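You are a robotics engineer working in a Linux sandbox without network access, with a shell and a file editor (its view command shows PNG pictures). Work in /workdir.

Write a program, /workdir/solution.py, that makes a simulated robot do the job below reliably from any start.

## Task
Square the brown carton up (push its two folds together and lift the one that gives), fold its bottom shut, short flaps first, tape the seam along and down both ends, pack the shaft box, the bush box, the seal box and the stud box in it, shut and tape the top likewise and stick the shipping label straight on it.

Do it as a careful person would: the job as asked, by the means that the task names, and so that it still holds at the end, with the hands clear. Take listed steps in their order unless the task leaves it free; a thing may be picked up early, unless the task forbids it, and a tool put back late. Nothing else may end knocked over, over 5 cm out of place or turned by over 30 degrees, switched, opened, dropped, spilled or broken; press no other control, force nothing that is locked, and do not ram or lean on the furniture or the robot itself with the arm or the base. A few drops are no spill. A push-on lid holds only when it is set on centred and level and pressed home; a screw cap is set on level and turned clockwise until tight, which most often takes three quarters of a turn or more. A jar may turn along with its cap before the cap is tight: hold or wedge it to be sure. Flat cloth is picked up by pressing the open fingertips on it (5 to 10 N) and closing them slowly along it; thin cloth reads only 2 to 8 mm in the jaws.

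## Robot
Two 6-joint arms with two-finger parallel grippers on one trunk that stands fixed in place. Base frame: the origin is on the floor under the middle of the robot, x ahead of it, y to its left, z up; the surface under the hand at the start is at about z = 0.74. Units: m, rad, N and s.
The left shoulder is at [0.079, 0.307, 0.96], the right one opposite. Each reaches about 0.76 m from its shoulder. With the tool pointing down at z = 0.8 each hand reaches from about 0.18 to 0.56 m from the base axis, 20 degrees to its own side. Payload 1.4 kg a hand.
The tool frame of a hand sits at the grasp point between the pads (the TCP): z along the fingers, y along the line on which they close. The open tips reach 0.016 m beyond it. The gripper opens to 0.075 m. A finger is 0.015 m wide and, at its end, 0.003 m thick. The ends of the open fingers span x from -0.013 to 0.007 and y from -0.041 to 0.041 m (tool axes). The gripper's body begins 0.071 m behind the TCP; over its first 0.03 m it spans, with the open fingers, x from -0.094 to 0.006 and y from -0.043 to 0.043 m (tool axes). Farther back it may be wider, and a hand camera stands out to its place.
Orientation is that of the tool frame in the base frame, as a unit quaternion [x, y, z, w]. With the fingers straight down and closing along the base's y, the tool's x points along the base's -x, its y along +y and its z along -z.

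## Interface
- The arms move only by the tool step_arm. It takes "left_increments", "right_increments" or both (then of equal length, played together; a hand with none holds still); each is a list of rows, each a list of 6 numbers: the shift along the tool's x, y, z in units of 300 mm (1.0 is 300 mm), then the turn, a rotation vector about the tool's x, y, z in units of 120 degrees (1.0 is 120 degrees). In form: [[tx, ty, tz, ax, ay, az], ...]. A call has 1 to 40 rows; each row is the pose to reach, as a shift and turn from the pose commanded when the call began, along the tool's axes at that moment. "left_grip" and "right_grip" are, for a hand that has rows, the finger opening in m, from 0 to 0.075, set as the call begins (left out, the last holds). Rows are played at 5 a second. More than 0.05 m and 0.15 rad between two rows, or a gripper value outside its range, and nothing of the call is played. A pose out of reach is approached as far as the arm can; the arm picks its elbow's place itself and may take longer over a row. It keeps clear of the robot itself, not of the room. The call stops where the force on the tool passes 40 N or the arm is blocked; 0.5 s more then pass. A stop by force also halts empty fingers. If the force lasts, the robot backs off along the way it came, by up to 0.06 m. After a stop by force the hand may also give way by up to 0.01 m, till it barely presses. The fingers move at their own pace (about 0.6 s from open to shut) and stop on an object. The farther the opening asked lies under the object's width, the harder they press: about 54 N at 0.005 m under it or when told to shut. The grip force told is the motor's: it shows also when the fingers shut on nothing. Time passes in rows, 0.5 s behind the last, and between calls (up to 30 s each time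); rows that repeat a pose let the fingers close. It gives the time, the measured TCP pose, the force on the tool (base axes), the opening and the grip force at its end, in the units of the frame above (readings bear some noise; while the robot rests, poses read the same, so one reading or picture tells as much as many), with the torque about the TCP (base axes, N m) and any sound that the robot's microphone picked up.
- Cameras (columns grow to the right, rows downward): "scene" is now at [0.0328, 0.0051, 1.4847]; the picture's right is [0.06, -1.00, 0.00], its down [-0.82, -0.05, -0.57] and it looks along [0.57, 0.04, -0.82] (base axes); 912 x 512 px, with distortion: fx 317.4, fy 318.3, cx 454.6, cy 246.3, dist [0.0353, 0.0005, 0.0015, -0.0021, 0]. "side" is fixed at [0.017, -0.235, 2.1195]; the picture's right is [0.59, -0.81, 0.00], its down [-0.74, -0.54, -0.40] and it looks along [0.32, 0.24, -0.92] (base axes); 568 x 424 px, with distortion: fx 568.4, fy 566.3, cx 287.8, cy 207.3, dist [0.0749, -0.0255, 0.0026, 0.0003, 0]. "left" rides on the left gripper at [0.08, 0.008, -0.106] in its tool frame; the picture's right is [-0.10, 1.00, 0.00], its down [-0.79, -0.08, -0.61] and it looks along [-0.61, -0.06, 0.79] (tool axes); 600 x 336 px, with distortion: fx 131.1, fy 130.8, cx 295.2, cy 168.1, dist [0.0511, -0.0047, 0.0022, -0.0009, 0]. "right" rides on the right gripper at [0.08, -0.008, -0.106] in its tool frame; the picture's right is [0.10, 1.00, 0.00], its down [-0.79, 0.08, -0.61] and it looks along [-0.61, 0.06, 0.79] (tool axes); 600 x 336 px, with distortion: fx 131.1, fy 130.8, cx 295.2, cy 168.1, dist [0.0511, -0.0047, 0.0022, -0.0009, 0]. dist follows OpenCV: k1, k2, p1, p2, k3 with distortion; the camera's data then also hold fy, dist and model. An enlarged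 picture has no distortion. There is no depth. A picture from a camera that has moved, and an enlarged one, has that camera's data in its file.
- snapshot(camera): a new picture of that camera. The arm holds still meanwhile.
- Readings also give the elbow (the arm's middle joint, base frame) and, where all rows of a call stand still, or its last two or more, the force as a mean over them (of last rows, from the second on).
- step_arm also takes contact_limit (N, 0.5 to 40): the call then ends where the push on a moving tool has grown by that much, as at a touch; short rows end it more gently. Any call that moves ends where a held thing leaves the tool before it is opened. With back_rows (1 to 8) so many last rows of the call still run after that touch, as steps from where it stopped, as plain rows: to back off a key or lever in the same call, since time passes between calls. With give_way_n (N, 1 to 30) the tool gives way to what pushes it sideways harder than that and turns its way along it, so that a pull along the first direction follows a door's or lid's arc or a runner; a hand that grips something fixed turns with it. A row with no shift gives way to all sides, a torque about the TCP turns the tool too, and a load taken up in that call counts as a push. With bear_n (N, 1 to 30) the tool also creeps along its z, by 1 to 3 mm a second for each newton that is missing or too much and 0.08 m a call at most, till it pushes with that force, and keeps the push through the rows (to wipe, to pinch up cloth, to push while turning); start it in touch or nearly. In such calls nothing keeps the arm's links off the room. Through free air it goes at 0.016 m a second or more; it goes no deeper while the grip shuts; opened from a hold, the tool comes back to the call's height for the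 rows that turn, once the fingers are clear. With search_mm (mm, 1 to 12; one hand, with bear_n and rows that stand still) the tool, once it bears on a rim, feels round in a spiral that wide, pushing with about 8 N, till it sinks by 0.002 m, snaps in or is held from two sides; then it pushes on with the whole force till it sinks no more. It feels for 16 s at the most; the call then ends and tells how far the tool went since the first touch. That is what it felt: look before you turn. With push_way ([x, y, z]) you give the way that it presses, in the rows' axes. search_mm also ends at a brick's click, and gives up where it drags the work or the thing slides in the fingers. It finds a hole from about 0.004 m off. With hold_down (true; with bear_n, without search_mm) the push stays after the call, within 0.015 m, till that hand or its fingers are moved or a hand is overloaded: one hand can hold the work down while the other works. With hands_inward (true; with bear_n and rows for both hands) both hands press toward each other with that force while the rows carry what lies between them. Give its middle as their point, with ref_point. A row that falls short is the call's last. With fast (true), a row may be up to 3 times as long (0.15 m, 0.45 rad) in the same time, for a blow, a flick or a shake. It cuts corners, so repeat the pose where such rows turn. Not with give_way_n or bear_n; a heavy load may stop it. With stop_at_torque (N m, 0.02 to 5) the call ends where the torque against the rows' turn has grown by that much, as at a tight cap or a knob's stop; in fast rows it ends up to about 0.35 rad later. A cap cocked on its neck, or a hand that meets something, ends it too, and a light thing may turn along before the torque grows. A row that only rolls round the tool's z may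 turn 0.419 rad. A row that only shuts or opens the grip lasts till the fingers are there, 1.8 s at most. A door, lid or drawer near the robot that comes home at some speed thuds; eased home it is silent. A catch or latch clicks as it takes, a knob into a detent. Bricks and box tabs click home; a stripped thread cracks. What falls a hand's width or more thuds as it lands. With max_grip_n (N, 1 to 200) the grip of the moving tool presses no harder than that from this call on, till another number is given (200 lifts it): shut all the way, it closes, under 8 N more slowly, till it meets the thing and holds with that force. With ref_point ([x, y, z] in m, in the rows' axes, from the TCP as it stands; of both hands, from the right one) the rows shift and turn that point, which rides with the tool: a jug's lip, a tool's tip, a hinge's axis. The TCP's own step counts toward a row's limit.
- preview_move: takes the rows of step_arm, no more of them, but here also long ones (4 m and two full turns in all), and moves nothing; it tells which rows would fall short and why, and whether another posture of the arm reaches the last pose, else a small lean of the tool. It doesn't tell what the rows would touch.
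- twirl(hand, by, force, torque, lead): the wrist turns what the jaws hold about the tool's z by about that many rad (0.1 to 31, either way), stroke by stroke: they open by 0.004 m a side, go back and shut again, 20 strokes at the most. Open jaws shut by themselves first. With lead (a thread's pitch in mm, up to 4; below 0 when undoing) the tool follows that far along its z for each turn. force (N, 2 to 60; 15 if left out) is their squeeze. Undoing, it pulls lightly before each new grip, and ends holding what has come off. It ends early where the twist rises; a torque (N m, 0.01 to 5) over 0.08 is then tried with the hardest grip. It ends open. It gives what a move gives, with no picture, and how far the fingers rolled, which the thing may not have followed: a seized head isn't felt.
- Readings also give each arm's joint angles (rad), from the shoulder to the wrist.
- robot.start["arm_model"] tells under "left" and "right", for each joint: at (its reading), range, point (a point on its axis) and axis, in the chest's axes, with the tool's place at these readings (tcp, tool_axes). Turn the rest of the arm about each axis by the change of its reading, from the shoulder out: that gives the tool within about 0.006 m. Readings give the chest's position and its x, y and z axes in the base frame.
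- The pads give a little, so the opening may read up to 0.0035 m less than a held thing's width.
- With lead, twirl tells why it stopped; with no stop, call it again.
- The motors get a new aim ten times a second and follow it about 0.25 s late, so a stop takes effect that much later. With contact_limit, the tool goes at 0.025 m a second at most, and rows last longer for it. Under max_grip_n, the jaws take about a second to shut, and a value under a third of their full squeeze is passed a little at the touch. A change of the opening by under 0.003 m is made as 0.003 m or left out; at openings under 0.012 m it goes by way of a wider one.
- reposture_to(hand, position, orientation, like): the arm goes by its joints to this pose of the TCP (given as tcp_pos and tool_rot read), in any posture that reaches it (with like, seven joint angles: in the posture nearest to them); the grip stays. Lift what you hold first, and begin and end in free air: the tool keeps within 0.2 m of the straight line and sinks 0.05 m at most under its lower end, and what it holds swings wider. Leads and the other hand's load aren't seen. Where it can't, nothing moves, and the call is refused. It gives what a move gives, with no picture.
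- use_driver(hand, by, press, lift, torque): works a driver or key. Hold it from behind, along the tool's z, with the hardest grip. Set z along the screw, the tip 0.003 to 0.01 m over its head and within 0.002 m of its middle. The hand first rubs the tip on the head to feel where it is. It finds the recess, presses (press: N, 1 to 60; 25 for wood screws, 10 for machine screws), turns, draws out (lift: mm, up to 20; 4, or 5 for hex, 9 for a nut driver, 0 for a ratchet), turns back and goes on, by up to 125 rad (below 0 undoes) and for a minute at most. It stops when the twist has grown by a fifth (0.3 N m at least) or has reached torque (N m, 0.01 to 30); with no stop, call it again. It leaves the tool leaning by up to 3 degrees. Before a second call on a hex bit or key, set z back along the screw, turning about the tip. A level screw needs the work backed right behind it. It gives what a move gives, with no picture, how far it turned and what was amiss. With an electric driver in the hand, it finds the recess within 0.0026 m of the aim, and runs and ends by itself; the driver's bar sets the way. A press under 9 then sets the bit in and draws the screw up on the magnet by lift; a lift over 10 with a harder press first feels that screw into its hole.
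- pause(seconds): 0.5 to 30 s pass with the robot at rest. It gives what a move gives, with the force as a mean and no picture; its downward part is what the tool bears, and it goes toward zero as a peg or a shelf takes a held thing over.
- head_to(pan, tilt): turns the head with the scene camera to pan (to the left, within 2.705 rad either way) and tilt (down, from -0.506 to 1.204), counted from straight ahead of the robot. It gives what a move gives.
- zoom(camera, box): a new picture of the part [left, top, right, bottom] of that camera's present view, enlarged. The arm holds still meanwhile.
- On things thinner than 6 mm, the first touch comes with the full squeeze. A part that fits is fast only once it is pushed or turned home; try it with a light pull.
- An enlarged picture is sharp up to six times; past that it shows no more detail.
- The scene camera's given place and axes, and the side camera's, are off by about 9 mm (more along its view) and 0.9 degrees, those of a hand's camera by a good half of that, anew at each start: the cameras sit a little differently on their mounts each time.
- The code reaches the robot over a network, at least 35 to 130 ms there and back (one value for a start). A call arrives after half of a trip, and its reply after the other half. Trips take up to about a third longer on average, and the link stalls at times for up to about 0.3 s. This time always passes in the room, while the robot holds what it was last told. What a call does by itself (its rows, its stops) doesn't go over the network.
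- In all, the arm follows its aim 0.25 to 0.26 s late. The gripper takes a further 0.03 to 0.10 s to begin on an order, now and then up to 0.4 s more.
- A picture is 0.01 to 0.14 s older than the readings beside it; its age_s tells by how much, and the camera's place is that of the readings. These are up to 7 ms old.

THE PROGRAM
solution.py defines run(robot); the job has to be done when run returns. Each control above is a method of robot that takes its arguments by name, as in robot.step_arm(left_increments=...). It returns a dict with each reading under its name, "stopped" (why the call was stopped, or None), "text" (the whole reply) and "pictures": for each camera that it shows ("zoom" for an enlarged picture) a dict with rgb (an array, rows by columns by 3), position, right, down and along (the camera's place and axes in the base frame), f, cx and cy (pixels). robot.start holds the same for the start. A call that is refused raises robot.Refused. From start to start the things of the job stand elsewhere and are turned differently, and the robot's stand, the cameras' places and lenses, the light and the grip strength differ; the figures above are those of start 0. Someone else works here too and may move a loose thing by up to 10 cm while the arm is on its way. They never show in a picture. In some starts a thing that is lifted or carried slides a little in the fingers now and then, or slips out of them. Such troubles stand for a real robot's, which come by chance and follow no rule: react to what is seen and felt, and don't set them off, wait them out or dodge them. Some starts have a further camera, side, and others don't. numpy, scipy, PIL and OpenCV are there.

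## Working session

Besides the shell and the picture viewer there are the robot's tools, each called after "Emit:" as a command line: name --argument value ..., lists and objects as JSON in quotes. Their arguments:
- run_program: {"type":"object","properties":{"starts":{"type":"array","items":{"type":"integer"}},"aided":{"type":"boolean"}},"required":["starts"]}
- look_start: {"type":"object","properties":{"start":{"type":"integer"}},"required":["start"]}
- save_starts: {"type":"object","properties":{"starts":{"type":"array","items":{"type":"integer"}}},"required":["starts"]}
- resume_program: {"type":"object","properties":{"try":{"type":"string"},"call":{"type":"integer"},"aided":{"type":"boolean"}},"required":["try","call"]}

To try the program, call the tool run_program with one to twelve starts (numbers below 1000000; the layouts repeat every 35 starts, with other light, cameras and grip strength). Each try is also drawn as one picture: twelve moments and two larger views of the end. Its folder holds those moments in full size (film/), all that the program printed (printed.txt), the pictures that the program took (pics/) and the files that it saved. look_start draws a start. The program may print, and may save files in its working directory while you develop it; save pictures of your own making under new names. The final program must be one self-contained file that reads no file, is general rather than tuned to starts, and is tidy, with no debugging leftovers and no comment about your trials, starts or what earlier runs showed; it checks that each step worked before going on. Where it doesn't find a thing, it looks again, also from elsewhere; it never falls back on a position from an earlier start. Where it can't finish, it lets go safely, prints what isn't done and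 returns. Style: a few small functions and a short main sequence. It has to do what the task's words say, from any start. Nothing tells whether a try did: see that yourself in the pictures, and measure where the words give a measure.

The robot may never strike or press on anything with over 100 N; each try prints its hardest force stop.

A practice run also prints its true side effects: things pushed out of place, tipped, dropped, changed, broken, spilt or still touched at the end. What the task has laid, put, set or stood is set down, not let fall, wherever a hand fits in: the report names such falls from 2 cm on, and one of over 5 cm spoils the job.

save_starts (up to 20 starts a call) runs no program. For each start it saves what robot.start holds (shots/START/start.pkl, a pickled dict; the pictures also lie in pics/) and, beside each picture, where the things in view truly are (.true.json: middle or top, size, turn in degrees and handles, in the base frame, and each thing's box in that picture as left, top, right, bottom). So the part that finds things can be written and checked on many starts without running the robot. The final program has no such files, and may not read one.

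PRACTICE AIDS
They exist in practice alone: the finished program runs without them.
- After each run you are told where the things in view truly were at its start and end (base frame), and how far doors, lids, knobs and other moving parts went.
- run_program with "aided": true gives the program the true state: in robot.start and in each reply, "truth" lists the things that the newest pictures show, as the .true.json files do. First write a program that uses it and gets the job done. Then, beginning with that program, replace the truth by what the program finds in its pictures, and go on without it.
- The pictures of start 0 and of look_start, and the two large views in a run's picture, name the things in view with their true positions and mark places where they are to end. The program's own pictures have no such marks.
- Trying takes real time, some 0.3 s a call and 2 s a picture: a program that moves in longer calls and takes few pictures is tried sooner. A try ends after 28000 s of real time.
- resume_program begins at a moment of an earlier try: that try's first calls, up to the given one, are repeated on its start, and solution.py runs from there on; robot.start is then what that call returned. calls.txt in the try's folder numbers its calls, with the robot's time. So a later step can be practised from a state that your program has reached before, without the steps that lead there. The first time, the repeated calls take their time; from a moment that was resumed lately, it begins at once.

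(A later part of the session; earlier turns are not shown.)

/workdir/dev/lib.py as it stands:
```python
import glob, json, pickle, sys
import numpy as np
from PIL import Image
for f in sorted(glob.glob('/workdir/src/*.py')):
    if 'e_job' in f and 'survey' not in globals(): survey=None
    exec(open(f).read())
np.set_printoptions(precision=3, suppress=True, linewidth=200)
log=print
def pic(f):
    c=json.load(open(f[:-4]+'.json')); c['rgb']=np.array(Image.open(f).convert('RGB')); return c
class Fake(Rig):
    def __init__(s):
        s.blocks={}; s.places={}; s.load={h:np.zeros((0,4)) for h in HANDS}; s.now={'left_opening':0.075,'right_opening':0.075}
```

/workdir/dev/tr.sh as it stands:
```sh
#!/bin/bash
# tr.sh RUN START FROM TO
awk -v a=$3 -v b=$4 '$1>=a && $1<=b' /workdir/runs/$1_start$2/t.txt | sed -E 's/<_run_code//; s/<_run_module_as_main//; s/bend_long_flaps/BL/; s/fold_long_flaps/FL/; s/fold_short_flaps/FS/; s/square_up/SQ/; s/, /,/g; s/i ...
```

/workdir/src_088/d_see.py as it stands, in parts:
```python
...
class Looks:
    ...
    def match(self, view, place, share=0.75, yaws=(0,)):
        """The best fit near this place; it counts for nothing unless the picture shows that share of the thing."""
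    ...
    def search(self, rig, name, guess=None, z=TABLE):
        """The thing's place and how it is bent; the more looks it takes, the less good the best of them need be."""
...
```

```bash
cd /workdir && sed -n 466,520p runs/088_start164/o.txt | cut -c1-170 | grep -vE "match|roller" | tail -32; dev/tr.sh 088 162 128 150 200 | head -14
```

```text
roll (0.02, 0.0125, -28) (0, -7) true [-5, 38, 11] read [19, 34, -23] box [2, 1] est [ 0. 31.  3.] pull [ 6.9 -1.8 -2.2] ripripriprip
roll (0.05, 0.0125, -40) (0, -7) true [0, 71, 11] read [26, 63, -23] box [2, 1] est [ 6. 64.  3.] pull [ 7.3 -3.  -0.4] ripripriprip
roll (0.08, 0.0125, -48) (0, -7) true [-2, 89, 12] read [27, 78, -21] box [2, 1] est [ 6. 87.  4.] pull [ 6.  -2.9  0.8] ripripriprip
roll (0.09, 0.0125, -48) (0, -7) true [-6, 97, 12] read [26, 84, -20] box [2, 1] est [ 5. 93.  5.] pull [ 4.2 -2.1  1.1] ripripriprip
roll (0.09, 0.0125, -48) (0, -7) true [-4, 98, 12] read [28, 83, -20] box [2, 1] est [ 6. 93. 12.] pull [ 1.9 -1.   1.5] ripsnap, rip
roll (0.113, 0.0125, -48) (0, -7) true [-4, 109, 12] read [26, 94, -19] box [2, 1] est [  1. 110.  12.] pull [0.5 0.  1. ] snap, riprip
seam 8 2
roll (0.152, 0.018, -48) (0, 0) true [-5, 153, 25] read [26, 135, -1] box [2, 1] est [ -1. 151.  29.] pull [ 0.6 -0.  -0.2] snap, riprip
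roll (0.152, 0.018, -48) (0, 0) true [-8, 155, 20] read [24, 136, -5] box [2, 1] est [ -2. 152.  24.] pull [ 0.5  0.  -0.7] snap, riprip
roll (0.152, 0.018, -48) (0, 0) true [-9, 155, 16] read [22, 137, -10] box [2, 1] est [ -3. 152.  20.] pull [-0.1  0.4 -0.5] snap, riprip
roll (0.15, -0.013, -48) (0, 0) true [-12, 154, -16] read [20, 135, -42] box [2, 1] est [ -5. 150. -11.] pull [ 0.2  0.1 -1. ] snap, riprip
roll (0.1365, -0.013, -48) (-7, 0) true [-20, 138, -17] read [13, 111, -41] box [2, 1] est [-11. 128. -11.] pull [ 3.4 -1.8 -3.2] snap, riprip
roll (0.1365, np.float64(-0.010422465682135118), -48) (-7, 0) true [-11, 139, -22] read [22, 113, -47] box [2, 1] est [ -4. 136. -15.] pull [ 0.9  1.4 -1.1] p, ripriprip
held (0.426 -0.040 54) off [-0.8 -1.9  0.  -1. ]
roll (0.1365, -0.04, -48) (-7, 0) true [-10, 137, -43] read [23, 112, -67] box [2, 0] est [ -3. 135. -36.] pull [ 0.5  0.2 -1.2] rip
roll (0.1365, -0.04, -48) (-7, 0) true [-9, 137, -43] read [23, 112, -67] box [2, 0] est [ -3. 135. -36.] pull [ 0.3  0.1 -1.4] rip
roll (0.1365, -0.064, -48) (-7, 0) true [-21, 137, -73] read [12, 112, -99] box [2, 0] est [-12. 135. -67.] pull [ 2.4 -1.2 -2.6] ripsnap, rip
roll (0.1365, -0.064, -48) (-7, 0) true [-20, 137, -75] read [13, 113, -100] box [2, 0] est [-12. 136. -68.] pull [ 3.9 -0.8 -3.2] ripsnap, rip
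roll (0.1365, -0.064, -20) (-5, 0) true [16, 145, -51] read [45, 131, -78] box [2, 0] est [ 15. 137. -42.] pull [ 2.5  0.3 -3.6] riprip, snap
roll (0.15, -0.06, -25) (0, 0) true [-3, 155, -63] read [25, 143, -91] box [2, 0] est [ -2. 151. -54.] pull [ 1.7 -0.5 -2. ] riprip, snap
roll (0.165, -0.055, -25) (0, 0) true [-7, 165, -66] read [22, 153, -93] box [1, 2] est [ -4. 162. -56.] pull [-1.   0.4  0.3] riprip, snap
roll (0.17, 0.04, -35) (0, 0) true [-12, 172, 28] read [21, 153, 3] box [1, 2] est [ -5. 169.  39.] pull [-2.2  0.9  1.3] riprip, snap
taped 3 2 bbf=90 btf=90 bw=92 fbf=90 ftf=90 lbf=90 ltf=90 lw=88 rbf=90 rtf=90
carton top shut (0.422 -0.040 54) 0.792 88 off [ 3.3 -2.2  0.  -0.8] {'near': 90, 'far': 90, 'left': 90, 'right': 90} [] skew 0.2
taped shares (np.float64(0.7481296758104737), np.float64(0.997506234413965))
is_taped False {'near': 90.2, 'far': 90.3, 'left': 90.0, 'right': 90.0}
RETRY 864 the tape did not stay on all the way None
gun (0.372 -0.577 -178) 0 off [ 1.9  0.7  0.  -0. ]
has_moved gun False 2
carton top ajar (0.422 -0.040 54) 0.792 88 off [ 2.8 -1.8  0.  -0.8] {'near': 90, 'far': 90, 'left': 90, 'right': 90} [89, 36, 64, 85] skew 0.3
  VISION BAD flap far 876
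  VISION BAD flap right 876
129 193 travel<pick<carry_box C[437,24,746]/6/90  L[199,318,76]F[0,0,-1]o75
132 198 travel<retire<sightings C[437,24,746]/6/90  L[-166,630,242]F[0,0,1]o75
137 203 travel<pick<carry_box C[437,24,746]/6/90  L[201,316,77]F[0,0,-1]o75
139 204 track<pick<carry_box C[437,24,746]/6/90  L[201,317,63]F[0,0,-1]o75
140 205 track<pick<carry_box C[437,24,746]/6/90  L[201,318,20]F[1,0,-1]o75
141 209 grip<pick<carry_box C[437,24,746]/6/90  L[203,320,19]F[0,-1,0]o52 shaf[595,361,766]/-26/1
142 210 shift<pick<carry_box C[437,24,746]/6/90  L[185,321,27]F[-1,0,7]o52 shaf[577,359,773]/-25/5
143 211 travel<set_down<carry_box C[437,24,746]/6/90  L[198,329,48]F[0,0,2]o52 shaf[589,367,793]/-26/4
144 212 track<set_down<carry_box C[437,24,746]/6/90  L[196,328,21]F[0,0,3]o52 shaf[587,367,767]/-26/5
145 212 track<set_down<carry_box C[437,24,746]/6/90  L[202,327,27]F[0,0,5]o52 shaf[593,367,772]/-26/5
146 214 set_down<carry_box<shift_box C[437,24,746]/6/90  L[206,327,20]F[1,0,-1]o52 shaf[597,367,767]/-27/4
147 215 grip<release<set_down C[437,24,746]/6/90  L[206,326,20]F[1,0,-1]o74 shaf[596,366,765]/-27/0
148 217 shift<set_down<carry_box C[437,24,746]/6/90  L[205,326,78]F[-1,0,2]o74
150 221 travel<retire<sightings C[437,24,746]/6/90  L[-166,632,245]F[0,0,0]o74
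```

```bash
cd /workdir && python3 - <<'E'
import re,glob
for f in sorted(glob.glob('runs/088_start*/o.txt'))+sorted(glob.glob('runs/087_start*/o.txt')):
    out=[];last=None
    for l in open(f):
        m=re.match(r'roll \(([-\d.]+), (?:np.float64\()?([-\d.]+)\)?, (-?\d+)\) \(.*?\) true \[(.*?)\] read \[(.*?)\]',l)
        if m and (m[1],m[3])!=last and (m[1],m[3]) in (('-0.16','-3'),('-0.08','-6'),('0.02','-28'),('0.08','-48'),('0.17','-35')):
            t=eval(m[4]);r=eval(m[5]); out.append('%d'%(r[0]-t[0])+(' |' if m[1]=='0.17' else ''))
        if m: last=(m[1],m[3])
    print(f[5:17],' '.join(out))
E
sed -n 442,465p runs/088_start164/o.txt | cut -c1-170 | grep -vE "match|roller "; grep -E "^held|^carton" runs/088_start183/o.txt | sed -n 4,10p | cut -c1-80; sed -n 1,60p dev/dry.py
```

```text
088_start152 2 2 -6 -11 -5 |
088_start162 9 11 14 13 22 |
088_start164 8 6 6 9 16 | 24 22 24 29 33 | 3 3 3 9 15 |
088_start165 
088_start167 -3 -1 1 -4 2 | -1 2 2 -2 4 |
088_start170 1 1 5 4 8 |
088_start171 3 3 2 -4 7 | 14 19 18 13 20 |
088_start173 13 16 22 25 28 | 10 18 25 27 31 |
088_start175 0 -1 2 0 14 | 0 3 6 3 12 |
088_start177 8 10 9 7 12 | 14 48 58 68 3
088_start181 9 10 7 4 10 | -9 -8 -9 -14 -5 |
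088_start183 10 42 44 46 10 4 5 9 16 | 9 12 14 16 24 |
087_start145 8 9 9 12 22 | 8 9 10 13 21 |
087_start149 -6 -7 -4 -7 -10 | 4 2 0 -2 13 |
087_start151 14 12 11 11 21 | -4 -7 -8 -9 3 |
087_start152 
087_start153 7 9 12 15 22 | 7 8 11 14
087_start159 8 8 10 14 17 | 8 10 9 12 14 |
087_start162 7 0 5 5 19 |
087_start164 -3 -4 -4 1 10 8 5 10 11 9 7 11
087_start165 
087_start167 -3 0 6 7 6 -3 -1
087_start169 1 5 5 5 10 | 5 9 8 9 15 |
087_start170 -1 4 13 15 15 |
== 15 taping the top: call 770 t 1170 cpu 134 real 4454
gun (0.366 -0.576 -177) 0 off [ 1.6  0.5  0.  -0. ]
has_moved gun False 2
carton top ajar (0.432 -0.048 54) 0.792 88 off [ 1.8 -1.7  0.  -0.2] {'near': 51, 'far': 53, 'left': 89, 'right': 88} [83, 93, 55, 51] skew 0.3
hold -0.002524124617480941 [-0.586  0.454 -8.878] bbf=90 btf=84 bw=92 fbf=90 ftf=85 lbf=90 ltf=90 lw=88 rbf=90 rtf=89
held (0.433 -0.047 55) off [ 0.1 -1.8  0.  -0.6]
roll (-0.16, 0.03, -3) (0, 0) true [-19, -166, 58] read [5, -158, 35] box [1, 1] est [   5. -158.   35.] pull [ 0.6 -0.3 -0.9] 
roll (-0.163, -0.064, -3) (0, 0) true [-3, -154, -49] read [21, -144, -73] box [1, 1] est [   4. -163.  -62.] pull [ 0.8 -0.1 -0.7] 
roll (-0.1365, -0.064, -3) (7, 0) true [-3, -125, -57] read [19, -108, -81] box [2, 12] est [   3. -127.  -70.] pull [0.  0.2 0.5] rip
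roll (-0.1365, np.float64(-0.0755560515915717), -3) (7, 0) true [-4, -125, -57] read [20, -107, -81] box [2, 12] est [   6. -135.  -75.] pull [-0.2 -0.   0.6] rip
roll (-0.1365, -0.04, -3) (7, 0) true [-6, -127, -27] read [18, -107, -51] box [2, 13] est [   3. -135.  -45.] pull [-0.7  0.2  1.5] ripsnap, rip
roll (-0.1365, -0.016, -3) (7, 0) true [3, -104, 10] read [27, -88, -13] box [2, 13] est [  14. -117.   -9.] pull [-2.4 -0.2  1.7] snap, riprip
roll (-0.1365, 0.028, -3) (0, 0) true [-10, -117, 44] read [13, -110, 20] box [2, 13] est [  -2. -137.   26.] pull [-2.1 -0.1  1.8] snap, riprip
roll (-0.109, 0.028, -3) (0, 0) true [-5, -97, 55] read [18, -88, 30] box [2, 13] est [   1. -114.   32.] pull [-1.4  0.1  1.1] snap, riprip
roll (-0.109, 0.028, -3) (0, 0) true [-8, -95, 53] read [17, -85, 29] box [2, 13] est [   0. -112.   31.] pull [-0.9  0.2  0.6] snap, riprip
roll (-0.109, 0.028, -3) (0, 0) true [-8, -94, 52] read [18, -83, 28] box [2, 13] est [   1. -109.   29.] pull [-0.8  0.2  0.4] snap, riprip
carton bottom folded (0.445 -0.053 57) 0.876 88 off [-0.8 -0.   0.   1.8] {'left
carton bottom folded (0.444 -0.056 56) 0.876 88 off [1.6 0.6 0.  1.3] {'left': 1
carton bottom ajar (0.446 -0.054 55) 0.876 88 off [-0.8 -1.7  0.   1.7] {'left':
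held (0.443 -0.055 56) off [4.1 0.8 0.  1.7]
held (0.444 -0.054 55) off [ 4.7 -1.6  0.   1.6]
carton bottom ajar (0.446 -0.045 55) 0.876 88 off [ 1.6 -3.3  0.   2. ] {'left':
held (0.443 -0.049 56) off [ 4.8 -0.1  0.   1.4]
"""dry.py [noise] layouts... : runs the job on an ideal robot and reports reach and clearance."""
import sys, time, traceback, inspect
exec(open('/workdir/dev/lib.py').read())
exec('def true_tube' + open('/workdir/dev/aid.py').read().split('def true_tube')[1].split('def true_pose')[0])
def true_pose(x): return flat(*x['centre'][:2], x['yaw'], x['foot_top_z'][0])
def show(T): return f'({T[0,3]:.2f},{T[1,3]:.2f},{yaw_of(T):.0f})'
LAY = pickle.load(open('/workdir/dev/layouts.pk', 'rb'))
class Robot:
    def __init__(s, start):
        s.start = start; s.T = {h: pose(start[h + '_tcp_pos'], Rotation.from_quat(start[h + '_tool_rot']).as_matrix()) for h in HANDS}
        s.open = {h: 0.075 for h in HANDS}; s.t = 0; s.width = 0; s.worst = {}; s.cpu = time.process_time()
    def reply(s):
        r = {'stopped': None, 'time': s.t}
        for h in HANDS: r.update({h + '_tcp_pos': s.T[h][:3, 3], h + '_tool_rot': Rotation.from_matrix(s.T[h][:3, :3]).as_quat(), h + '_opening': s.open[h]})
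        return r
    def flag(s, what, v):
        who = [f.function for f in inspect.stack(0)[2:9] if f.function not in ('call', 'play', 'move', 'step_arm', 'track', 'shift', '<lambda>', 'grip', 'wrapped')][:2]
        k = (what, '<'.join(who)); s.worst[k] = min(v, s.worst.get(k, 9))
    def step_arm(s, **a):
        rows = {}
        for h in HANDS:
            if h + '_grip' in a: s.open[h] = max(a[h + '_grip'], s.width if a[h + '_grip'] == 0 else 0)
            if h + '_increments' not in a: continue
            inc = np.array(a[h + '_increments']); P = [s.T[h] @ pose(r[:3] * 0.3, Rotation.from_rotvec(r[3:] * np.radians(120)).as_matrix()) for r in inc]
            if any(d > 0.05 or g > 0.15 for d, g in map(gap, [s.T[h]] + P, P)): s.flag('STEP', -1)
            rows[h] = P; s.T[h] = P[-1]; n = len(P)
        balls = {}
        for h in HANDS:
            q = np.array([joints(h, T) for T in rows.get(h, [s.T[h]])]); balls[h] = arm_balls(h, q, s.rig.riding(h, s.open[h]))
            if h not in rows: continue
            m = np.minimum(q - LOW, HIGH - q).min(0)
            if m.min() < -0.03: s.flag(f'{h[0]} joint{m.argmin() + 1}', m.min())
            for name, bl in [('body', BODY)] + list(s.rig.blocks.items()):
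                if name in ('carton', 'table') or name == s.target: continue
                c = clearance(balls[h], bl).min()
                if c < (-0.006 if name == 'body' else -0.002): s.flag(f'{h[0]} {name}', c)
        c = min(clearance(balls['left'][min(i, len(balls['left']) - 1)][None], [], balls['right'][min(i, len(balls['right']) - 1)])[0] for i in range(0, n, 2))
        if c < 0.005: s.flag('arms', c)
        s.t += n / 5 + 0.6; return s.reply()
    def pause(s, seconds): s.t += seconds; return s.reply()
    def head_to(s, **a): s.t += 1; return s.reply()
def jitter(T, d, a): return pose(T[:3, 3] + NOISE * np.r_[RNG.uniform(-d, d, 2), 0], turn(Z, NOISE * RNG.uniform(-a, a)) @ T[:3, :3])
def find(rig, name): return note(rig, name, rig.places[name])
def has_moved(rig, hand, name): return False
def find_carton(rig, shape=None): shape = shape or rig.shape; rig.skew = 0; rig.flaps = find_flaps(rig, None, shape.split()[0]); return note(rig, 'carton', rig.places['carton'], shape)
def find_held_carton(rig, shape): return find_carton(rig, shape)
def is_taped(rig, end): find_carton(rig, end + ' shut'); return True
def stands_up(*a): return True
def how_it_lies(rig): return rig.shape
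def label_waits(*a): return True
def is_packed(*a): return True
def taped_share(*a): return 1
def find_laid_label(rig, P): return P
def find_tube(rig): return note_tube(rig, rig.places['carton'], rig.shear)
def true_shear(rig): return rig.shear
def find_roller(*a): return None
def find_packed(*a): pass
def find_flaps(rig, C, end): return dict(rig.__dict__.setdefault('bent', {}).get(end, dict(left=0, right=0, far=0, near=0)))
def _bent(rig, on, spans, *a):
    who = inspect.stack(0)[2]; end = who.frame.f_locals['end']; a = find_flaps(rig, None, end)
```

```bash
cd /workdir && python3 - <<'E'
import re,glob
for key,step in (('top open','== 13'),('bottom open','== 5')):
  print(key)
  for f in sorted(glob.glob('runs/08[3478]_start*/o.txt')):
    L=open(f).read().split('\n'); 
    idx=[i for i,l in enumerate(L) if l.startswith('== ') and ('short top' if 'top' in key else 'short bottom') in l]
    if not idx: continue
    for l in L[idx[0]:idx[0]+30]:
        m=re.match(r'carton '+key+r'.*(\{.*\}) (\[.*\])',l)
        if m:
            t=eval(m[1]); e=eval(m[2])
            b=[x for x in L[idx[0]:idx[0]+40] if x.startswith(' bend')][:5]
            print(f[5:17],'true far/near',t.get('far'),t.get('near'),'est',e[2:],'lags',[x.split()[-1] for x in b]) if ('top' in key or max(t.get('far',0),t.get('near',0),*e[2:])>1) else None
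            break
E
sed -n 153,186p runs/088_start165/o.txt | cut -c1-150 | tr '\n' ';' | cut -c1-1500; echo; dev/tr.sh 088 165 240 262 170
```

```text
top open
083_start67/ true far/near 1 -1 est [0, 0] lags ['0', '1', '7', '5', '4']
083_start71/ true far/near 0 1 est [3, 1] lags ['0', '2', '8', '4', '1']
083_start72/ true far/near -1 1 est [2, 2] lags ['-1', '4', '8', '3', '1']
083_start73/ true far/near -1 -2 est [0, -2] lags ['0', '1', '6', '3', '2']
083_start78/ true far/near 0 -1 est [2, -1] lags ['-1', '2', '7', '4', '3']
083_start86/ true far/near 0 0 est [-1, 1] lags ['0', '3', '8', '3', '2']
083_start90/ true far/near -1 0 est [1, 1] lags ['-1', '2', '8', '6', '1']
084_start111 true far/near 0 0 est [-1, 0] lags ['0', '3', '8', '5', '1']
084_start112 true far/near -1 -1 est [0, 1] lags ['0', '3', '7', '3', '1']
084_start117 true far/near -1 0 est [-1, 0] lags ['-1', '1', '7', '5', '2']
084_start120 true far/near 1 -1 est [1, 1] lags ['0', '2', '7', '5', '2']
084_start123 true far/near 0 -1 est [1, 0] lags ['0', '4', '8', '3', '1']
084_start126 true far/near -1 -1 est [0, -1] lags ['0', '5', '8', '3', '1']
084_start131 true far/near 0 0 est [2, -1] lags ['-1', '4', '9', '4', '1']
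084_start87/ true far/near 1 -1 est [1, 1] lags ['0', '4', '6', '5', '3']
087_start145 true far/near 1 -2 est [1, 1] lags ['0', '3', '7', '3', '2']
087_start149 true far/near -1 -1 est [0, 0] lags ['-1', '3', '7', '3', '3']
087_start151 true far/near 1 -2 est [0, 0] lags ['0', '3', '7', '2', '2']
087_start153 true far/near 1 -1 est [1, 2] lags ['0', '4', '7', '1', '2']
087_start159 true far/near -2 1 est [0, 0] lags ['0', '3', '7', '3', '1']
087_start169 true far/near -2 0 est [0, 1] lags ['0', '3', '8', '3', '1']
088_start152 true far/near -1 0 est [0, 1] lags ['0', '1', '7', '4', '3']
088_start162 true far/near -1 3 est [-1, 4] lags ['0', '6', '15', '16', '16']
088_start164 true far/near -1 -1 est [1, -2] lags ['-1', '4', '6', '2', '2']
088_start167 true far/near 1 -2 est [1, 1] lags ['-1', '2', '6', '5', '1']
088_start171 true far/near -2 1 est [-1, 1] lags ['0', '3', '8', '5', '1']
088_start173 true far/near -1 0 est [1, 0] lags ['-1', '5', '8', '2', '1']
088_start175 true far/near -1 0 est [0, 1] lags ['0', '3', '7', '6', '1']
088_start177 true far/near -1 -1 est [-1, 2] lags ['-1', '3', '8', '4', '1']
088_start181 true far/near -1 1 est [0, 2] lags ['0', '3', '8', '5', '2']
088_start183 true far/near 1 -1 est [1, 1] lags ['-1', '4', '7', '4', '1']
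bottom open
083_start63/ true far/near 0 None est [2, 2] lags ['0', '5', '8', '1', '2']
083_start71/ true far/near 0 None est [4, 2] lags ['0', '4', '7', '1', '1']
083_start72/ true far/near 0 None est [3, 0] lags ['0', '3', '9', '2', '2']
083_start73/ true far/near 0 0 est [3, 0] lags ['0', '4', '6', '1', '1']
083_start78/ true far/near 0 0 est [5, 0] lags ['-1', '5', '7', '2', '2']
083_start80/ true far/near 0 None est [3, 2] lags ['-1', '4', '5', '4', '-1']
083_start86/ true far/near 0 None est [3, 1] lags ['-1', '4', '8', '1', '1']
083_start87/ true far/near 0 None est [3, 1] lags ['-2', '4', '1', '-1', '2']
083_start90/ true far/near 0 None est [4, 0] lags ['-1', '5', '8', '1', '2']
083_start93/ true far/near 0 None est [3, 2] lags []
084_start105 true far/near 0 None est [3, 1] lags ['0', '3', '8', '4', '1']
084_start111 true far/near 0 None est [2, 0] lags ['0', '3', '8', '4', '0']
084_start112 true far/near 0 0 est [3, 1] lags ['-1', '4', '7', '1', '1']
084_start120 true far/near 0 None est [2, 1] lags ['0', '2', '7', '4', '1']
084_start123 true far/near 0 None est [2, 1] lags ['0', '4', '8', '0', '1']
084_start126 true far/near 0 None est [2, 2] lags ['-1', '5', '9', '1', '2']
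084_start131 true far/near 0 None est [4, 1] lags ['1', '4', '8', '3', '2']
084_start139 true far/near 0 None est [4, 0] lags []
084_start87/ true far/near 0 None est [3, 2] lags ['0', '4', '8', '3', '2']
084_start93/ true far/near 0 None est [3, 1] lags ['0', '3', '8', '3', '2']
087_start145 true far/near 0 1 est [3, 2] lags ['-1', '4', '8', '2', '1']
087_start149 true far/near 0 0 est [2, 0] lags ['0', '4', '8', '2', '1']
087_start151 true far/near 0 0 est [3, -2] lags ['-1', '4', '7', '2', '1']
087_start153 true far/near 0 1 est [4, 1] lags ['0', '3', '7', '1', '1']
087_start159 true far/near 0 0 est [5, 0] lags ['0', '4', '7', '1', '2']
087_start162 true far/near 0 0 est [3, 0] lags ['0', '3', '8', '2', '1']
087_start164 true far/near 0 1 est [3, 2] lags ['0', '5', '7', '1', '1']
087_start167 true far/near 0 0 est [4, 0] lags ['0', '3', '8', '3', '1']
087_start169 true far/near 0 0 est [2, 2] lags ['0', '3', '7', '1', '1']
087_start170 true far/near 0 1 est [4, 1] lags ['0', '4', '7', '2', '0']
088_start162 true far/near 0 0 est [3, 0] lags ['-1', '4', '8', '2', '2']
088_start164 true far/near 0 1 est [3, 1] lags ['0', '4', '6', '0', '1']
088_start165 true far/near 0 0 est [2, 0] lags ['0', '4', '8', '2', '2']
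088_start167 true far/near 0 0 est [3, 1] lags ['0', '3', '7', '3', '1']
088_start170 true far/near 0 1 est [5, 1] lags ['-1', '4', '8', '2', '2']
088_start171 true far/near 0 0 est [3, 1] lags ['-1', '3', '8', '2', '1']
088_start173 true far/near 0 1 est [2, 3] lags ['-1', '5', '7', '1', '2']
088_start175 true far/near 0 0 est [2, 2] lags ['-1', '3', '8', '2', '1']
088_start177 true far/near 0 0 est [2, 0] lags ['-1', '3', '8', '2', '1']
088_start181 true far/near 0 0 est [2, 0] lags ['0', '3', '8', '4', '1']
088_start183 true far/near 0 1 est [4, 1] lags ['0', '4', '6', '2', '2']
== 6 folding the long bottom flaps: call 207 t 385 cpu 56 real 1510;   match [ 0.438  0.001 -2.119  0.54  95.454 97.52   0.081 -3.722] 0.85 1.0 bottom folded @208;carton bottom folded (0.435 0.002 -3) 0.876 90 off [ 3.2 -1.4  0.   0.8] {'far': -1, 'near': -1, 'left': 97, 'right': 103} [95, 98, 0, -4] skew 0.5;   match [  0.418  -0.084  50.611  -4.033  96.309 103.349   0.914  -0.341] 0.87 0.96 bottom folded @223;carton bottom folded (0.417 -0.082 49) 0.876 88 off [ 1.7 -1.2  0.   1.2] {'far': 0, 'near': -1, 'left': 97, 'right': 102} [96, 103, 1, 0] skew -4.0;astray 0.0032309541710010825; bend -4 3; bend 10 6; bend 24 3; bend 38 3; bend 52 2; bend 66 0; bend 80 2; bend 88 1; bend -5 2; bend 9 -1; bend 23 5; bend 37 -23; bend 51 4; bend 65 1; bend 79 1; bend 88 7; bend 88 4;   match [  0.471  -0.015  55.769  -3.655  93.032 101.846  53.423   1.606] 0.84 1.0 bottom folded @257;carton bottom folded (0.469 -0.014 54) 0.876 88 off [ 2.  -0.5  0.   1.6] {'far': 52, 'near': 1, 'left': 97, 'right': 102} [93, 102, 53, 2] skew -3.7;   match [ 0.445 -0.08  50.66   0.    90.    90.    57.    54.   ] 0.9 0.22 bottom folded @272;   match [  0.436  -0.078  51.564  -3.859  93.577 101.133  52.935   0.857] 0.82 1.0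 bottom folded @274;carton bottom folded (0.435 -0.078 50) 0.876 88 off [ 1.5 -0.2  0.   1.3] {'far': 52, 'near': 0, 'left': 97, 'right': 102} [94, 101, 53, 1] skew -3.9;   match [ 0.429 -0.08  43.     0.    90.    -9.    27.    54.   ] 0.59 0.22 bottom folded @289;   match [  0.432  -0

240 429 track<bend<BL C[421,-79,876]/50/0 bbf=91 bw=92 lbf=97 rbf=102 L[15,-3,191]F[0,0,-11]o0 R[-103,-2,256]F[1,0,-1]o40
242 430 track<bend<BL C[422,-78,876]/50/0 bbf=91 bw=92 fbf=8 lbf=97 rbf=102 L[12,-2,191]F[-2,1,-11]o0 R[-86,-3,255]F[3,0,-1]o40
243 431 track<bend<BL C[423,-76,876]/50/0 bbf=91 btf=3 bw=92 fbf=11 lbf=97 rbf=102 L[11,-2,191]F[-4,1,-11]o0 R[-84,0,238]F[8,0,-2]o40
244 432 track<bend<BL C[442,-43,876]/51/0 bbf=64 bw=91 lbf=97 rbf=102 L[-57,16,167]F[-2,1,-5]o0 R[-93,-4,241]F[4,0,0]o40
245 434 track<bend<BL C[463,-20,876]/55/0 bbf=73 bw=92 lbf=97 rbf=102 L[-48,14,149]F[1,0,-2]o0 R[-104,3,240]F[0,0,0]o40
247 435 track<bend<BL C[464,-22,876]/55/0 bbf=72 bw=92 lbf=97 rbf=102 L[-50,13,150]F[0,-1,0]o0 R[-109,4,214]F[0,0,0]o40
248 436 track<bend<BL C[464,-22,876]/55/0 bbf=72 bw=92 fbf=4 lbf=97 rbf=102 L[-50,12,151]F[0,-1,0]o0 R[-101,4,202]F[0,0,-1]o40
249 436 track<bend<BL C[464,-22,876]/55/0 bbf=71 bw=92 fbf=9 lbf=97 rbf=102 L[-51,12,152]F[0,-1,0]o0 R[-96,4,200]F[2,-1,-5]o40
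250 437 track<bend<BL C[464,-21,876]/55/0 bbf=70 bw=92 fbf=11 lbf=97 rbf=102 L[-57,14,155]F[-2,0,-1]o0 R[-94,4,198]F[3,-2,-7]o40
252 439 BL<FL<attempt C[464,-21,876]/55/0 bbf=70 bw=92 fbf=12 lbf=97 rbf=102 R[-110,10,182]F[1,0,-10]o40
253 443 BL<FL<attempt C[464,-21,876]/55/0 bbf=70 bw=92 fbf=12 lbf=97 rbf=102 L[-57,14,155]F[-2,0,-1]o0 R[-110,10,182]F[1,0,-10]o40
254 446 BL<FL<attempt C[469,-14,876]/54/0 bbf=52 btf=2 bw=92 lbf=97 rbf=102 L[3,-4,272]F[0,0,0]o0 R[-174,4,271]F[-1,0,0]o40
255 452 travel<retire<FL C[469,-14,876]/54/0 bbf=52 bw=92 lbf=97 rbf=102 L[368,594,242]F[0,0,1]o0
256 456 travel<retire<FL C[469,-14,876]/54/0  R[-658,-145,245]F[0,0,-1]o40
258 464 travel<take_flap<swing_to C[469,-14,876]/54/0 bbf=52 bw=92 lbf=97 rbf=102 L[-82,43,286]F[0,1,1]o70
259 465 track<take_flap<swing_to C[469,-14,876]/54/0 bbf=52 bw=92 lbf=97 rbf=102 L[-82,43,272]F[0,1,1]o70
260 466 track<take_flap<swing_to C[469,-14,876]/54/0 bbf=52 bw=92 lbf=97 rbf=102 L[-86,44,251]F[0,0,0]o70
261 467 grip<take_flap<swing_to C[474,-15,877]/52/1 bbf=52 bw=92 lbf=97 rbf=102 L[-90,44,250]F[0,0,0]o2
262 468 track<swing_to<FL C[464,-29,877]/51/1 bbf=52 bw=92 lbf=97 rbf=102 L[-91,44,251]F[0,-1,-1]o2
```

```bash
cd /workdir && python3 - <<'E'
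import re,glob
for f in sorted(glob.glob('runs/088_start*/t.txt')):
    L=[l for l in open(f) if 'bend<bend_long_flaps' in l]
    seq=[];prev=None;blk=0
    for l in L:
        n=int(l.split()[0])
        if prev and n-prev>2: blk+=1
        prev=n
        if blk>1: break
        m=re.search(r'L\[(.*?)\]F\[(.*?)\].*R\[(.*?)\]F\[(.*?)\]',l)
        if not m: continue
        a=[eval(x) for x in m.groups()]
        fl=re.search(r' fbf=(-?\d+)',l); bl=re.search(r' bbf=(-?\d+)',l)
        if blk==0 and len(seq)<4: seq.append(f"far{bl[1] if bl else 0}:z{a[0][2]-187},F{a[1][0]},{a[1][2]}")
        if blk==1 and len(seq)<9: seq.append(f"n{fl[1] if fl else 0}:z{a[2][2]-187},F{a[3][0]},{a[3][2]}|{a[1][0]}")
    print(f[14:17],' '.join(seq))
E
dev/tr.sh 088 165 300 330 140 | grep -E "bend" | head -24
```

```text
152 far0:z70,F0,1 far4:z66,F-2,0 far11:z66,F-5,-2 far14:z61,F-6,-5 n0:z70,F-1,1|0 n8:z67,F2,0|-1 n16:z59,F5,-2|-2 n23:z51,F6,-3|-4 n41:z42,F7,-4|-5
162 far0:z70,F0,1 far5:z69,F-3,0 far13:z66,F-5,-2 far17:z64,F-6,-5 n0:z70,F2,-1|-1 n11:z67,F4,-1|-4 n24:z61,F7,-3|-6 n40:z52,F6,-3|-8 n55:z41,F6,-4|-7
164 far3:z68,F-1,1 far10:z66,F-4,0 far21:z63,F-6,-1 far30:z55,F-6,-3 n0:z72,F1,-1|0 n12:z69,F3,-2|-3 n26:z63,F3,-2|-4 n36:z56,F4,-4|-4 n50:z42,F3,-4|-4
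165 far0:z67,F0,1 far8:z67,F-3,0 far22:z63,F-6,-2 far35:z56,F-6,-3 n0:z69,F1,-1|0 n8:z68,F3,-1|-2 n11:z51,F8,-2|-4 n0:z54,F4,0|-2 n0:z53,F0,0|1
167 far0:z69,F-1,0 far10:z65,F-4,0 far26:z60,F-6,-1 far36:z53,F-6,-2 n0:z68,F1,0|0 n9:z70,F5,-1|-2 n22:z62,F7,-3|-5 n13:z55,F4,-3|-3 n13:z35,F1,-1|1
170 far0:z70,F0,0 far11:z66,F-3,0 far21:z64,F-5,-1 far32:z55,F-6,-3 n0:z70,F1,0|-1 n10:z68,F5,-1|-3 n27:z61,F5,-2|-6 n38:z54,F6,-4|-7 n56:z41,F6,-5|-7
171 far0:z69,F0,1 far8:z67,F-3,0 far15:z66,F-6,-2 far31:z58,F-6,-4 n0:z72,F-1,0|-1 n10:z64,F2,0|-4 n24:z63,F6,-2|-6 n40:z54,F6,-4|-8 n57:z41,F5,-4|-8
173 far0:z69,F0,0 far9:z66,F-3,0 far22:z63,F-6,-2 far33:z57,F-7,-4 n0:z71,F0,0|0 n10:z65,F2,0|-3 n21:z60,F6,-2|-4 n37:z51,F5,-2|-6 n51:z42,F6,-4|-5
175 far2:z72,F0,0 far9:z63,F-4,0 far23:z61,F-6,-1 far35:z54,F-7,-3 n0:z71,F0,-1|1 n6:z65,F4,-1|-1 n13:z56,F6,-2|-3 n21:z50,F10,-5|-5 n14:z46,F4,-3|-2
177 far0:z69,F0,0 far6:z68,F-3,0 far14:z64,F-6,-2 far24:z60,F-6,-5 n0:z70,F1,0|-1 n10:z65,F3,0|-4 n24:z65,F6,-2|-6 n37:z57,F5,-4|-7 n52:z46,F5,-5|-6
181 far0:z67,F0,1 far8:z67,F-3,1 far18:z64,F-5,-1 far28:z59,F-6,-4 n0:z70,F1,0|-1 n10:z66,F3,0|-3 n22:z63,F7,-3|-5 n39:z54,F6,-4|-7 n53:z43,F6,-5|-5
183 far0:z68,F0,1 far7:z69,F-3,0 far15:z64,F-6,-2 far26:z59,F-6,-4 n0:z72,F2,-1|-1 n11:z62,F3,-1|-3 n24:z63,F5,-2|-6 n37:z55,F5,-4|-6 n52:z43,F4,-5|-6
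300 533 track<bend<BL C[435,-79,876]/50/0 bbf=90 bw=92 lbf=97 rbf=102 L[16,-2,193]F[-2,-1,-4]o0 R[-94,-2,228]F[0,0,1]o40
303 536 track<bend<BL C[435,-79,876]/50/0 bbf=91 bw=92 lbf=97 rbf=102 L[19,-1,191]F[-1,0,-11]o0 R[-105,-1,256]F[1,0,-1]o40
305 537 track<bend<BL C[434,-80,876]/50/0 bbf=91 bw=92 fbf=9 lbf=97 rbf=102 L[15,-1,191]F[-4,-1,-12]o0 R[-85,-4,255]F[2,0,0]o40
306 538 track<bend<BL C[436,-78,876]/50/0 bbf=91 btf=3 bw=92 fbf=13 lbf=97 rbf=102 L[12,-1,191]F[-6,-1,-12]o0 R[-82,3,239]F[7,0,-1]o40
307 539 track<bend<BL C[454,-50,876]/50/0 bbf=68 bw=92 lbf=97 rbf=102 L[-50,7,170]F[-3,1,-6]o0 R[-91,-6,239]F[5,0,-1]o40
308 540 track<bend<BL C[470,-22,876]/51/0 bbf=78 bw=92 lbf=97 rbf=102 L[-49,6,145]F[1,0,-1]o0 R[-96,-8,242]F[1,0,-1]o40
310 542 track<bend<BL C[469,-23,876]/51/0 bbf=73 btf=2 bw=92 lbf=97 rbf=102 L[-47,4,149]F[0,-1,0]o0 R[-104,-9,215]F[1,0,-1]o40
311 543 track<bend<BL C[470,-23,876]/51/0 bbf=70 btf=2 bw=92 fbf=4 lbf=97 rbf=102 L[-47,1,154]F[0,-1,-1]o0 R[-98,-10,203]F[1,0,-2]o40
312 544 track<bend<BL C[470,-23,876]/51/0 bbf=69 btf=3 bw=92 fbf=10 lbf=97 rbf=102 L[-46,1,155]F[0,-1,-1]o0 R[-90,-9,201]F[2,0,-5]o40
313 544 track<bend<BL C[470,-23,876]/51/0 bbf=71 btf=3 bw=92 fbf=12 lbf=97 rbf=102 L[-55,1,156]F[-2,0,-1]o0 R[-89,-10,199]F[3,-1,-7]o40
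```

```bash
cd /workdir && cat dev/vl.py | head -40; sed -n 1,30p dev/cases.py; sed -n 1,80p src/d_see.py | sed -n '/^COLOURS\|^def colour\|^class View/,$p' | head -70; python3 dev/cases.py 088_start170:383,433
```

```text
import sys; sys.path.insert(0,'/workdir/dev')
exec(open('/workdir/dev/lib.py').read())
exec('def true_tube' + open('/workdir/dev/aid.py').read().split('def true_tube')[1].split('def need')[0])
from cases import cases
import os, time
class Replay(Rig):
    """gives a stored picture for any look"""
    def __init__(s):
        s.blocks={}; s.places={}; s.holds={}; s.load={h:NOTHING for h in HANDS}; s.mount=np.eye(4); s.grey=np.zeros(3); s.now={}; s.head=(0,1.05); s.missed={}
    def use(s,c):
        s.c=c; s.hands=c[4]
        for h in HANDS: s.now[h+'_opening']=c[4][h][1]
        s.load['right']=balls_of('gun',np.linalg.inv(TAPING_GRASP)) if 0.018<c[4]['right'][1]<0.026 else NOTHING
    def at(s,h): return s.hands[h][0]
    def call(s,name,**k): return {'pictures':{'scene':s.c[2],'zoom':s.c[2]}}
    def retire(s,*a): raise Trouble('retire')
def draw(view,rgb,faces,col=(255,0,0),seen=True):
    P=edge_pieces(faces); ok=in_sight(view,P,faces) if seen else np.ones(len(P),bool); im=np.ascontiguousarray(rgb).copy()
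    for a,b in view.pixels(P[ok]): cv2.line(im,tuple(np.int32(a*16)),tuple(np.int32(b*16)),col,1,cv2.LINE_AA,4)
    return im
def sheet(ims,cols,scale,fn='/workdir/v/a.png'):
    ims=[cv2.resize(i,None,fx=scale,fy=scale,interpolation=cv2.INTER_AREA) for i in ims]; h=max(i.shape[0] for i in ims); w=max(i.shape[1] for i in ims)
    S=np.zeros((h*-(-len(ims)//cols),w*cols,3),np.uint8)
    for k,i in enumerate(ims): S[k//cols*h:k//cols*h+i.shape[0],k%cols*w:k%cols*w+i.shape[1]]=i
    Image.fromarray(S).save(fn)
def text(im,s): return cv2.putText(np.ascontiguousarray(im),s,(5,28),0,0.9,(255,255,0),2)
RUNS=[d.split('/')[3] for d in sorted(glob.glob('/workdir/runs/*/cases.pk')) if int(d.split('/')[3][:3])>=76]
def keep_match(*a): global LAST; LAST=a; return ''
log=lambda *a: None
def true_pose(x): return flat(*x['centre'][:2], x['yaw'])
def grey_of(pic):
    v=View(pic); L=np.log(cv2.GaussianBlur(np.float32(pic['rgb']),(0,0),1.1)+2); T=np.dstack([0*L[...,0],-np.diff(L)])
    return np.median(T[v.cover(face([0.05,-0.15,0.89],0.08*X,0.3*Y)[None])],0)
def truth_of(c):
    """(looks name, true pose) of a case"""
    n,t=c[0],c[3]
    if n in BOXES: return n,true_pose(t[n])
    if n=='gun': return n,true_pose(t['red tape gun'])
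    if n=='feeder': x=t['shipping label']; return 'label',flat(*x['centre'][:2],x['yaw']+90,0.815)
    if n in ('flat','lying','shear','tipped') or n.split()[0] in CREASE:
import pickle, sys, glob
from PIL import Image
def cases(run):
    out = []
    with open(f'/workdir/runs/{run}/cases.pk', 'rb') as f:
        while True:
            try: out.append(pickle.load(f))
            except EOFError: return out
if __name__ == '__main__':
    files = []
    for a in sys.argv[1:]:
        run, calls = a.split(':')
        for c in cases(run):
            if str(c[1]) in calls.split(',') or c[0] in calls.split(','):
                fn = f'/tmp/c_{run}_{c[1]}.png'; Image.fromarray(c[2]['rgb']).save(fn); files.append(fn)
    print(' '.join(files))
COLOURS = {
    'grey': lambda bright, red, yellow: np.hypot(red - 0.03, yellow - 0.03) < 0.19,
    'white': lambda bright, red, yellow: (np.hypot(red - 0.03, yellow - 0.03) < 0.19) & (bright > 0.15),
    'black': lambda bright, red, yellow: (bright < -0.75) & (yellow < 0.45) & (red < 0.35),
    'brown': lambda bright, red, yellow: (abs(red - 0.26) < 0.15) & (abs(yellow - 0.43) < 0.22),
    'orange': lambda bright, red, yellow: (red > 0.32) & (yellow > 1.5 * red + 0.03),
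    'red': lambda bright, red, yellow: (red > yellow + 0.25) | (red > 0.6) & (red > 0.9 * yellow),
    'reddish': lambda bright, red, yellow: (red > yellow + 0.05) & (red > 0.15),
    'blue': lambda bright, red, yellow: yellow < -0.2,
    'green': lambda bright, red, yellow: (red < -0.15) & (yellow > 0.24),
    'yellow': lambda bright, red, yellow: (red < 0.32) & (yellow > 0.75)}
PLATE = np.array([0.156, 0.409, 0.89])   # the front left corner of the plate that carries the arms


class View:
    """A picture with its camera; grey is how a grey thing looks in it."""

    def __init__(self, picture, error=np.eye(4), grey=(0, 0, 0)):
        self.eye = pose(picture['position'], np.column_stack([picture[k] for k in ('right', 'down', 'along')])) @ error
        self.focus = np.array([picture['f'], picture.get('fy', picture['f'])])
        self.middle = np.array([picture['cx'], picture['cy']])
        self.lens = np.array(picture.get('dist', np.zeros(5)), float)
        light = np.log(cv2.GaussianBlur(np.float32(picture['rgb']), (0, 0), 1.1) + 2)
        self.tones = np.dstack([light.mean(2), -np.diff(light)]) - np.float32(grey)
        self.size = np.array(light.shape[1::-1])
        brown = self.shows('brown')
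        self.tones[..., 0] -= np.percentile(self.tones[brown, 0], 65) if brown.sum() > 500 else np.median(self.tones[..., 0])
        self.hidden = np.zeros_like(brown)

    def shows(self, colour):
        return COLOURS[colour](*np.moveaxis(self.tones, -1, 0))

    def pinkness(self):
        """Above zero on card, below it on wood."""
        return 1.5 * self.tones[..., 1] - self.tones[..., 2] + 0.08

    def pixels(self, points):
        d = (np.asarray(points, float) - self.eye[:3, 3]) @ self.eye[:3, :3]
        x, y = (np.clip(d[..., k] / np.maximum(d[..., 2], 0.02), -3, 3) for k in (0, 1))
        k1, k2, p1, p2, k3 = self.lens
        r = x * x + y * y
        s = 1 + r * (k1 + r * (k2 + r * k3))
        bent = np.stack([x * s + 2 * p1 * x * y + p2 * (r + 2 * x * x), y * s + p1 * (r + 2 * y * y) + 2 * p2 * x * y], -1)
        return self.middle + self.focus * bent

    def sample(self, image, pixels):
        uv = np.float32(pixels).reshape(-1, pixels.shape[-2], 2)
        values = cv2.remap(np.float32(image), uv, None, cv2.INTER_LINEAR, borderMode=cv2.BORDER_REPLICATE)
        return values.reshape(pixels.shape[:-1] + image.shape[2:])

    def contains(self, pixels):
        return ((pixels > 0) & (pixels < self.size - 1)).all(-1)

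    def plan(self, mask, z, step=0.004):
        """A mask of the picture laid on a level plane, and where each of its cells lies."""
        points = np.stack(np.meshgrid(np.arange(0.1, 1.05, step), np.arange(-0.85, 0.85, step), z, indexing='ij'), -1)[:, :, 0]
        pixels = self.pixels(points)
        return (self.sample(mask, pixels) > 0.5) & self.contains(pixels), points

    def cover(self, faces, shrink=1):
        """The pixels that these four-sided faces fill, in a picture that many times smaller."""
        mask = np.zeros(-(-self.size[::-1] // shrink), np.uint8)
        for corners in np.int32(np.round(16 * self.pixels(faces) / shrink)):
            cv2.fillConvexPoly(mask, corners, 1, shift=4)
        return mask.view(bool)

    def shade(self, balls):
        """The pixels that these balls fill."""
        mask = np.zeros(self.size[::-1], np.uint8)
        depths = (balls[:, :3] - self.eye[:3, 3]) @ self.eye[:3, 2]
/tmp/c_088_start170_383.png /tmp/c_088_start170_383.png /tmp/c_088_start170_433.png /tmp/c_088_start170_433.png
```

```bash
cd /workdir && python3 mont.py v/a.png 2 0.8 /tmp/c_088_start170_383.png /tmp/c_088_start170_433.png && sed -n 337,345p src/d_see.py; sed -n 378,430p src/d_see.py; sed -n 81,106p src/d_see.py
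```

```text
def turn_head(rig, pan, tilt=1.05):
    if rig.head != (pan, tilt):
        rig.head = pan, tilt
        rig.call('head_to', pan=pan, tilt=tilt)
    return look(rig)


# ---------------------------------------------------------------- finding the things

def tube_shape(near):
    """The carton on its long wall; its near end reaches so far."""
    def faces(shear):
        corner, depth, length = np.array([-near, -LENGTH, 0.003]), (near + DEPTH + FLAP) * X, 2 * LENGTH * Y
        side = 2 * WIDTH * turn(X, -shear) @ -Y + 0.004 * Z
        return np.array([face(corner, depth, length), face(corner + side, depth, length), face(corner, depth, side), face(corner + length, depth, side)])

    return faces


def skewed(degrees):
    return np.eye(3) + np.radians(degrees) * np.outer(X, Y)


def upright_shape(end):
    """The standing carton: its four flaps, then its four walls."""
    def faces(skew, *angles):
        flaps, walls = [], []
        for way, angle in zip((Y, -Y, X, -X), angles):
            along, inward = np.cross(Z, way), np.sin(np.radians(angle)) * -way + np.cos(np.radians(angle)) * Z
            half, foot = along * [WIDTH, LENGTH, 0], way * [WIDTH, LENGTH, 0]
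            hinge = foot + (CREASE[end] - 0.0035 * abs(way[1])) * Z + 0.002 * np.cross(along, inward)
            flaps.append(face(hinge - half + 0.002 * along, 2 * half - 0.004 * along, FLAP * inward))
            walls.append(face(foot + 0.0015 * (way - along) - half, 2 * half + 0.003 * along, CREASE[end] * Z))
        return np.array(flaps + walls) @ skewed(skew)

    return faces


def shut_shape(end):
    return lambda skew: cuboid(np.array([-WIDTH - 0.0015, -LENGTH - 0.0015, 0]), [WIDTH + 0.0015, LENGTH + 0.0015, CREASE[end] + 0.002]) @ skewed(skew)


def refine_walls(view, signs, shape, values, bends=(3,)):
    """Fits the edges from several beginnings, since shadows and the leaflet can lead the outline astray."""
    spread, given = np.r_[0.007, 0.007, 2.5, bends], values[3:]
    for _ in range(2):
        starts = [np.r_[values[:3] + move, given] for move in np.vstack([np.zeros(3), np.diag([0.016, 0.016, 7]), -np.diag([0.016, 0.016, 7])])]
        values = max((fit_edges(view, shape, start, spread) for start in starts), key=lambda fit: sharpness(view, placed(shape, fit)))
    return values


def refine_tube(view, signs, shape, values):
    """Tries other shears that leave the upper wall in place, since the outline tells little of the shear."""
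    def sheared(shear):
        shift = 2 * WIDTH * (np.cos(np.radians(shear)) - np.cos(np.radians(values[3]))) * turn(Z, values[2]) @ Y
        return fit_edges(view, shape, np.r_[values[:3] + shift, shear], spread)

    spread = np.array([0.006, 0.006, 2, 3.5])
    fits = map(sheared, {max(2, round(values[3]) + more) for more in range(-21, 29, 7)})
    return fit_edges(view, shape, max(fits, key=lambda fit: merit(view, placed(shape, fit)) - 100 * (fit[3] < -2)), spread)


def look(rig, point=None, radius=None):
    """A new head picture, enlarged round the point if one is given."""
    if point is None:
        rig.wide = rig.call('snapshot', camera='scene')['pictures']['scene']
        return head_view(rig, rig.wide)
    wide = View(rig.wide, rig.mount)
    half = min(wide.size[1] / 2, wide.focus[1] * radius / np.linalg.norm(point - wide.eye[:3, 3])) * wide.size / wide.size[1]
    middle = np.clip(wide.pixels(point), half, wide.size - half)
    box = [int(round(v)) for v in (*(middle - half), *(middle + half))]
    return head_view(rig, rig.call('zoom', camera='scene', box=box)['pictures']['zoom'])


def head_view(rig, picture):
    """A picture of the head camera, with what the robot and its loads hide in it."""
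    view = View(picture, rig.mount, rig.grey)
    view.hidden = view.cover(face(PLATE * [1, -1, 1] + 0.004 * X, -0.15 * X, 2 * PLATE[1] * Y)[None])
    for hand in HANDS:
        balls = arm_balls(hand, joints(hand, rig.at(hand)), rig.riding(hand))[0]
        dull = view.shows('grey') | view.shows('black')
        view.hidden |= dull & (view.shade(np.vstack([balls[:10], np.r_[shoulder(hand), 0.07]])) | view.shade(balls[10:]) & ~view.shows('white'))
        if len(rig.load[hand]):
            view.hidden |= view.shade(balls[-len(rig.load[hand]):]) & ~view.shows('brown')
    view.hidden = ndimage.binary_dilation(view.hidden, iterations=2)
    return view
```

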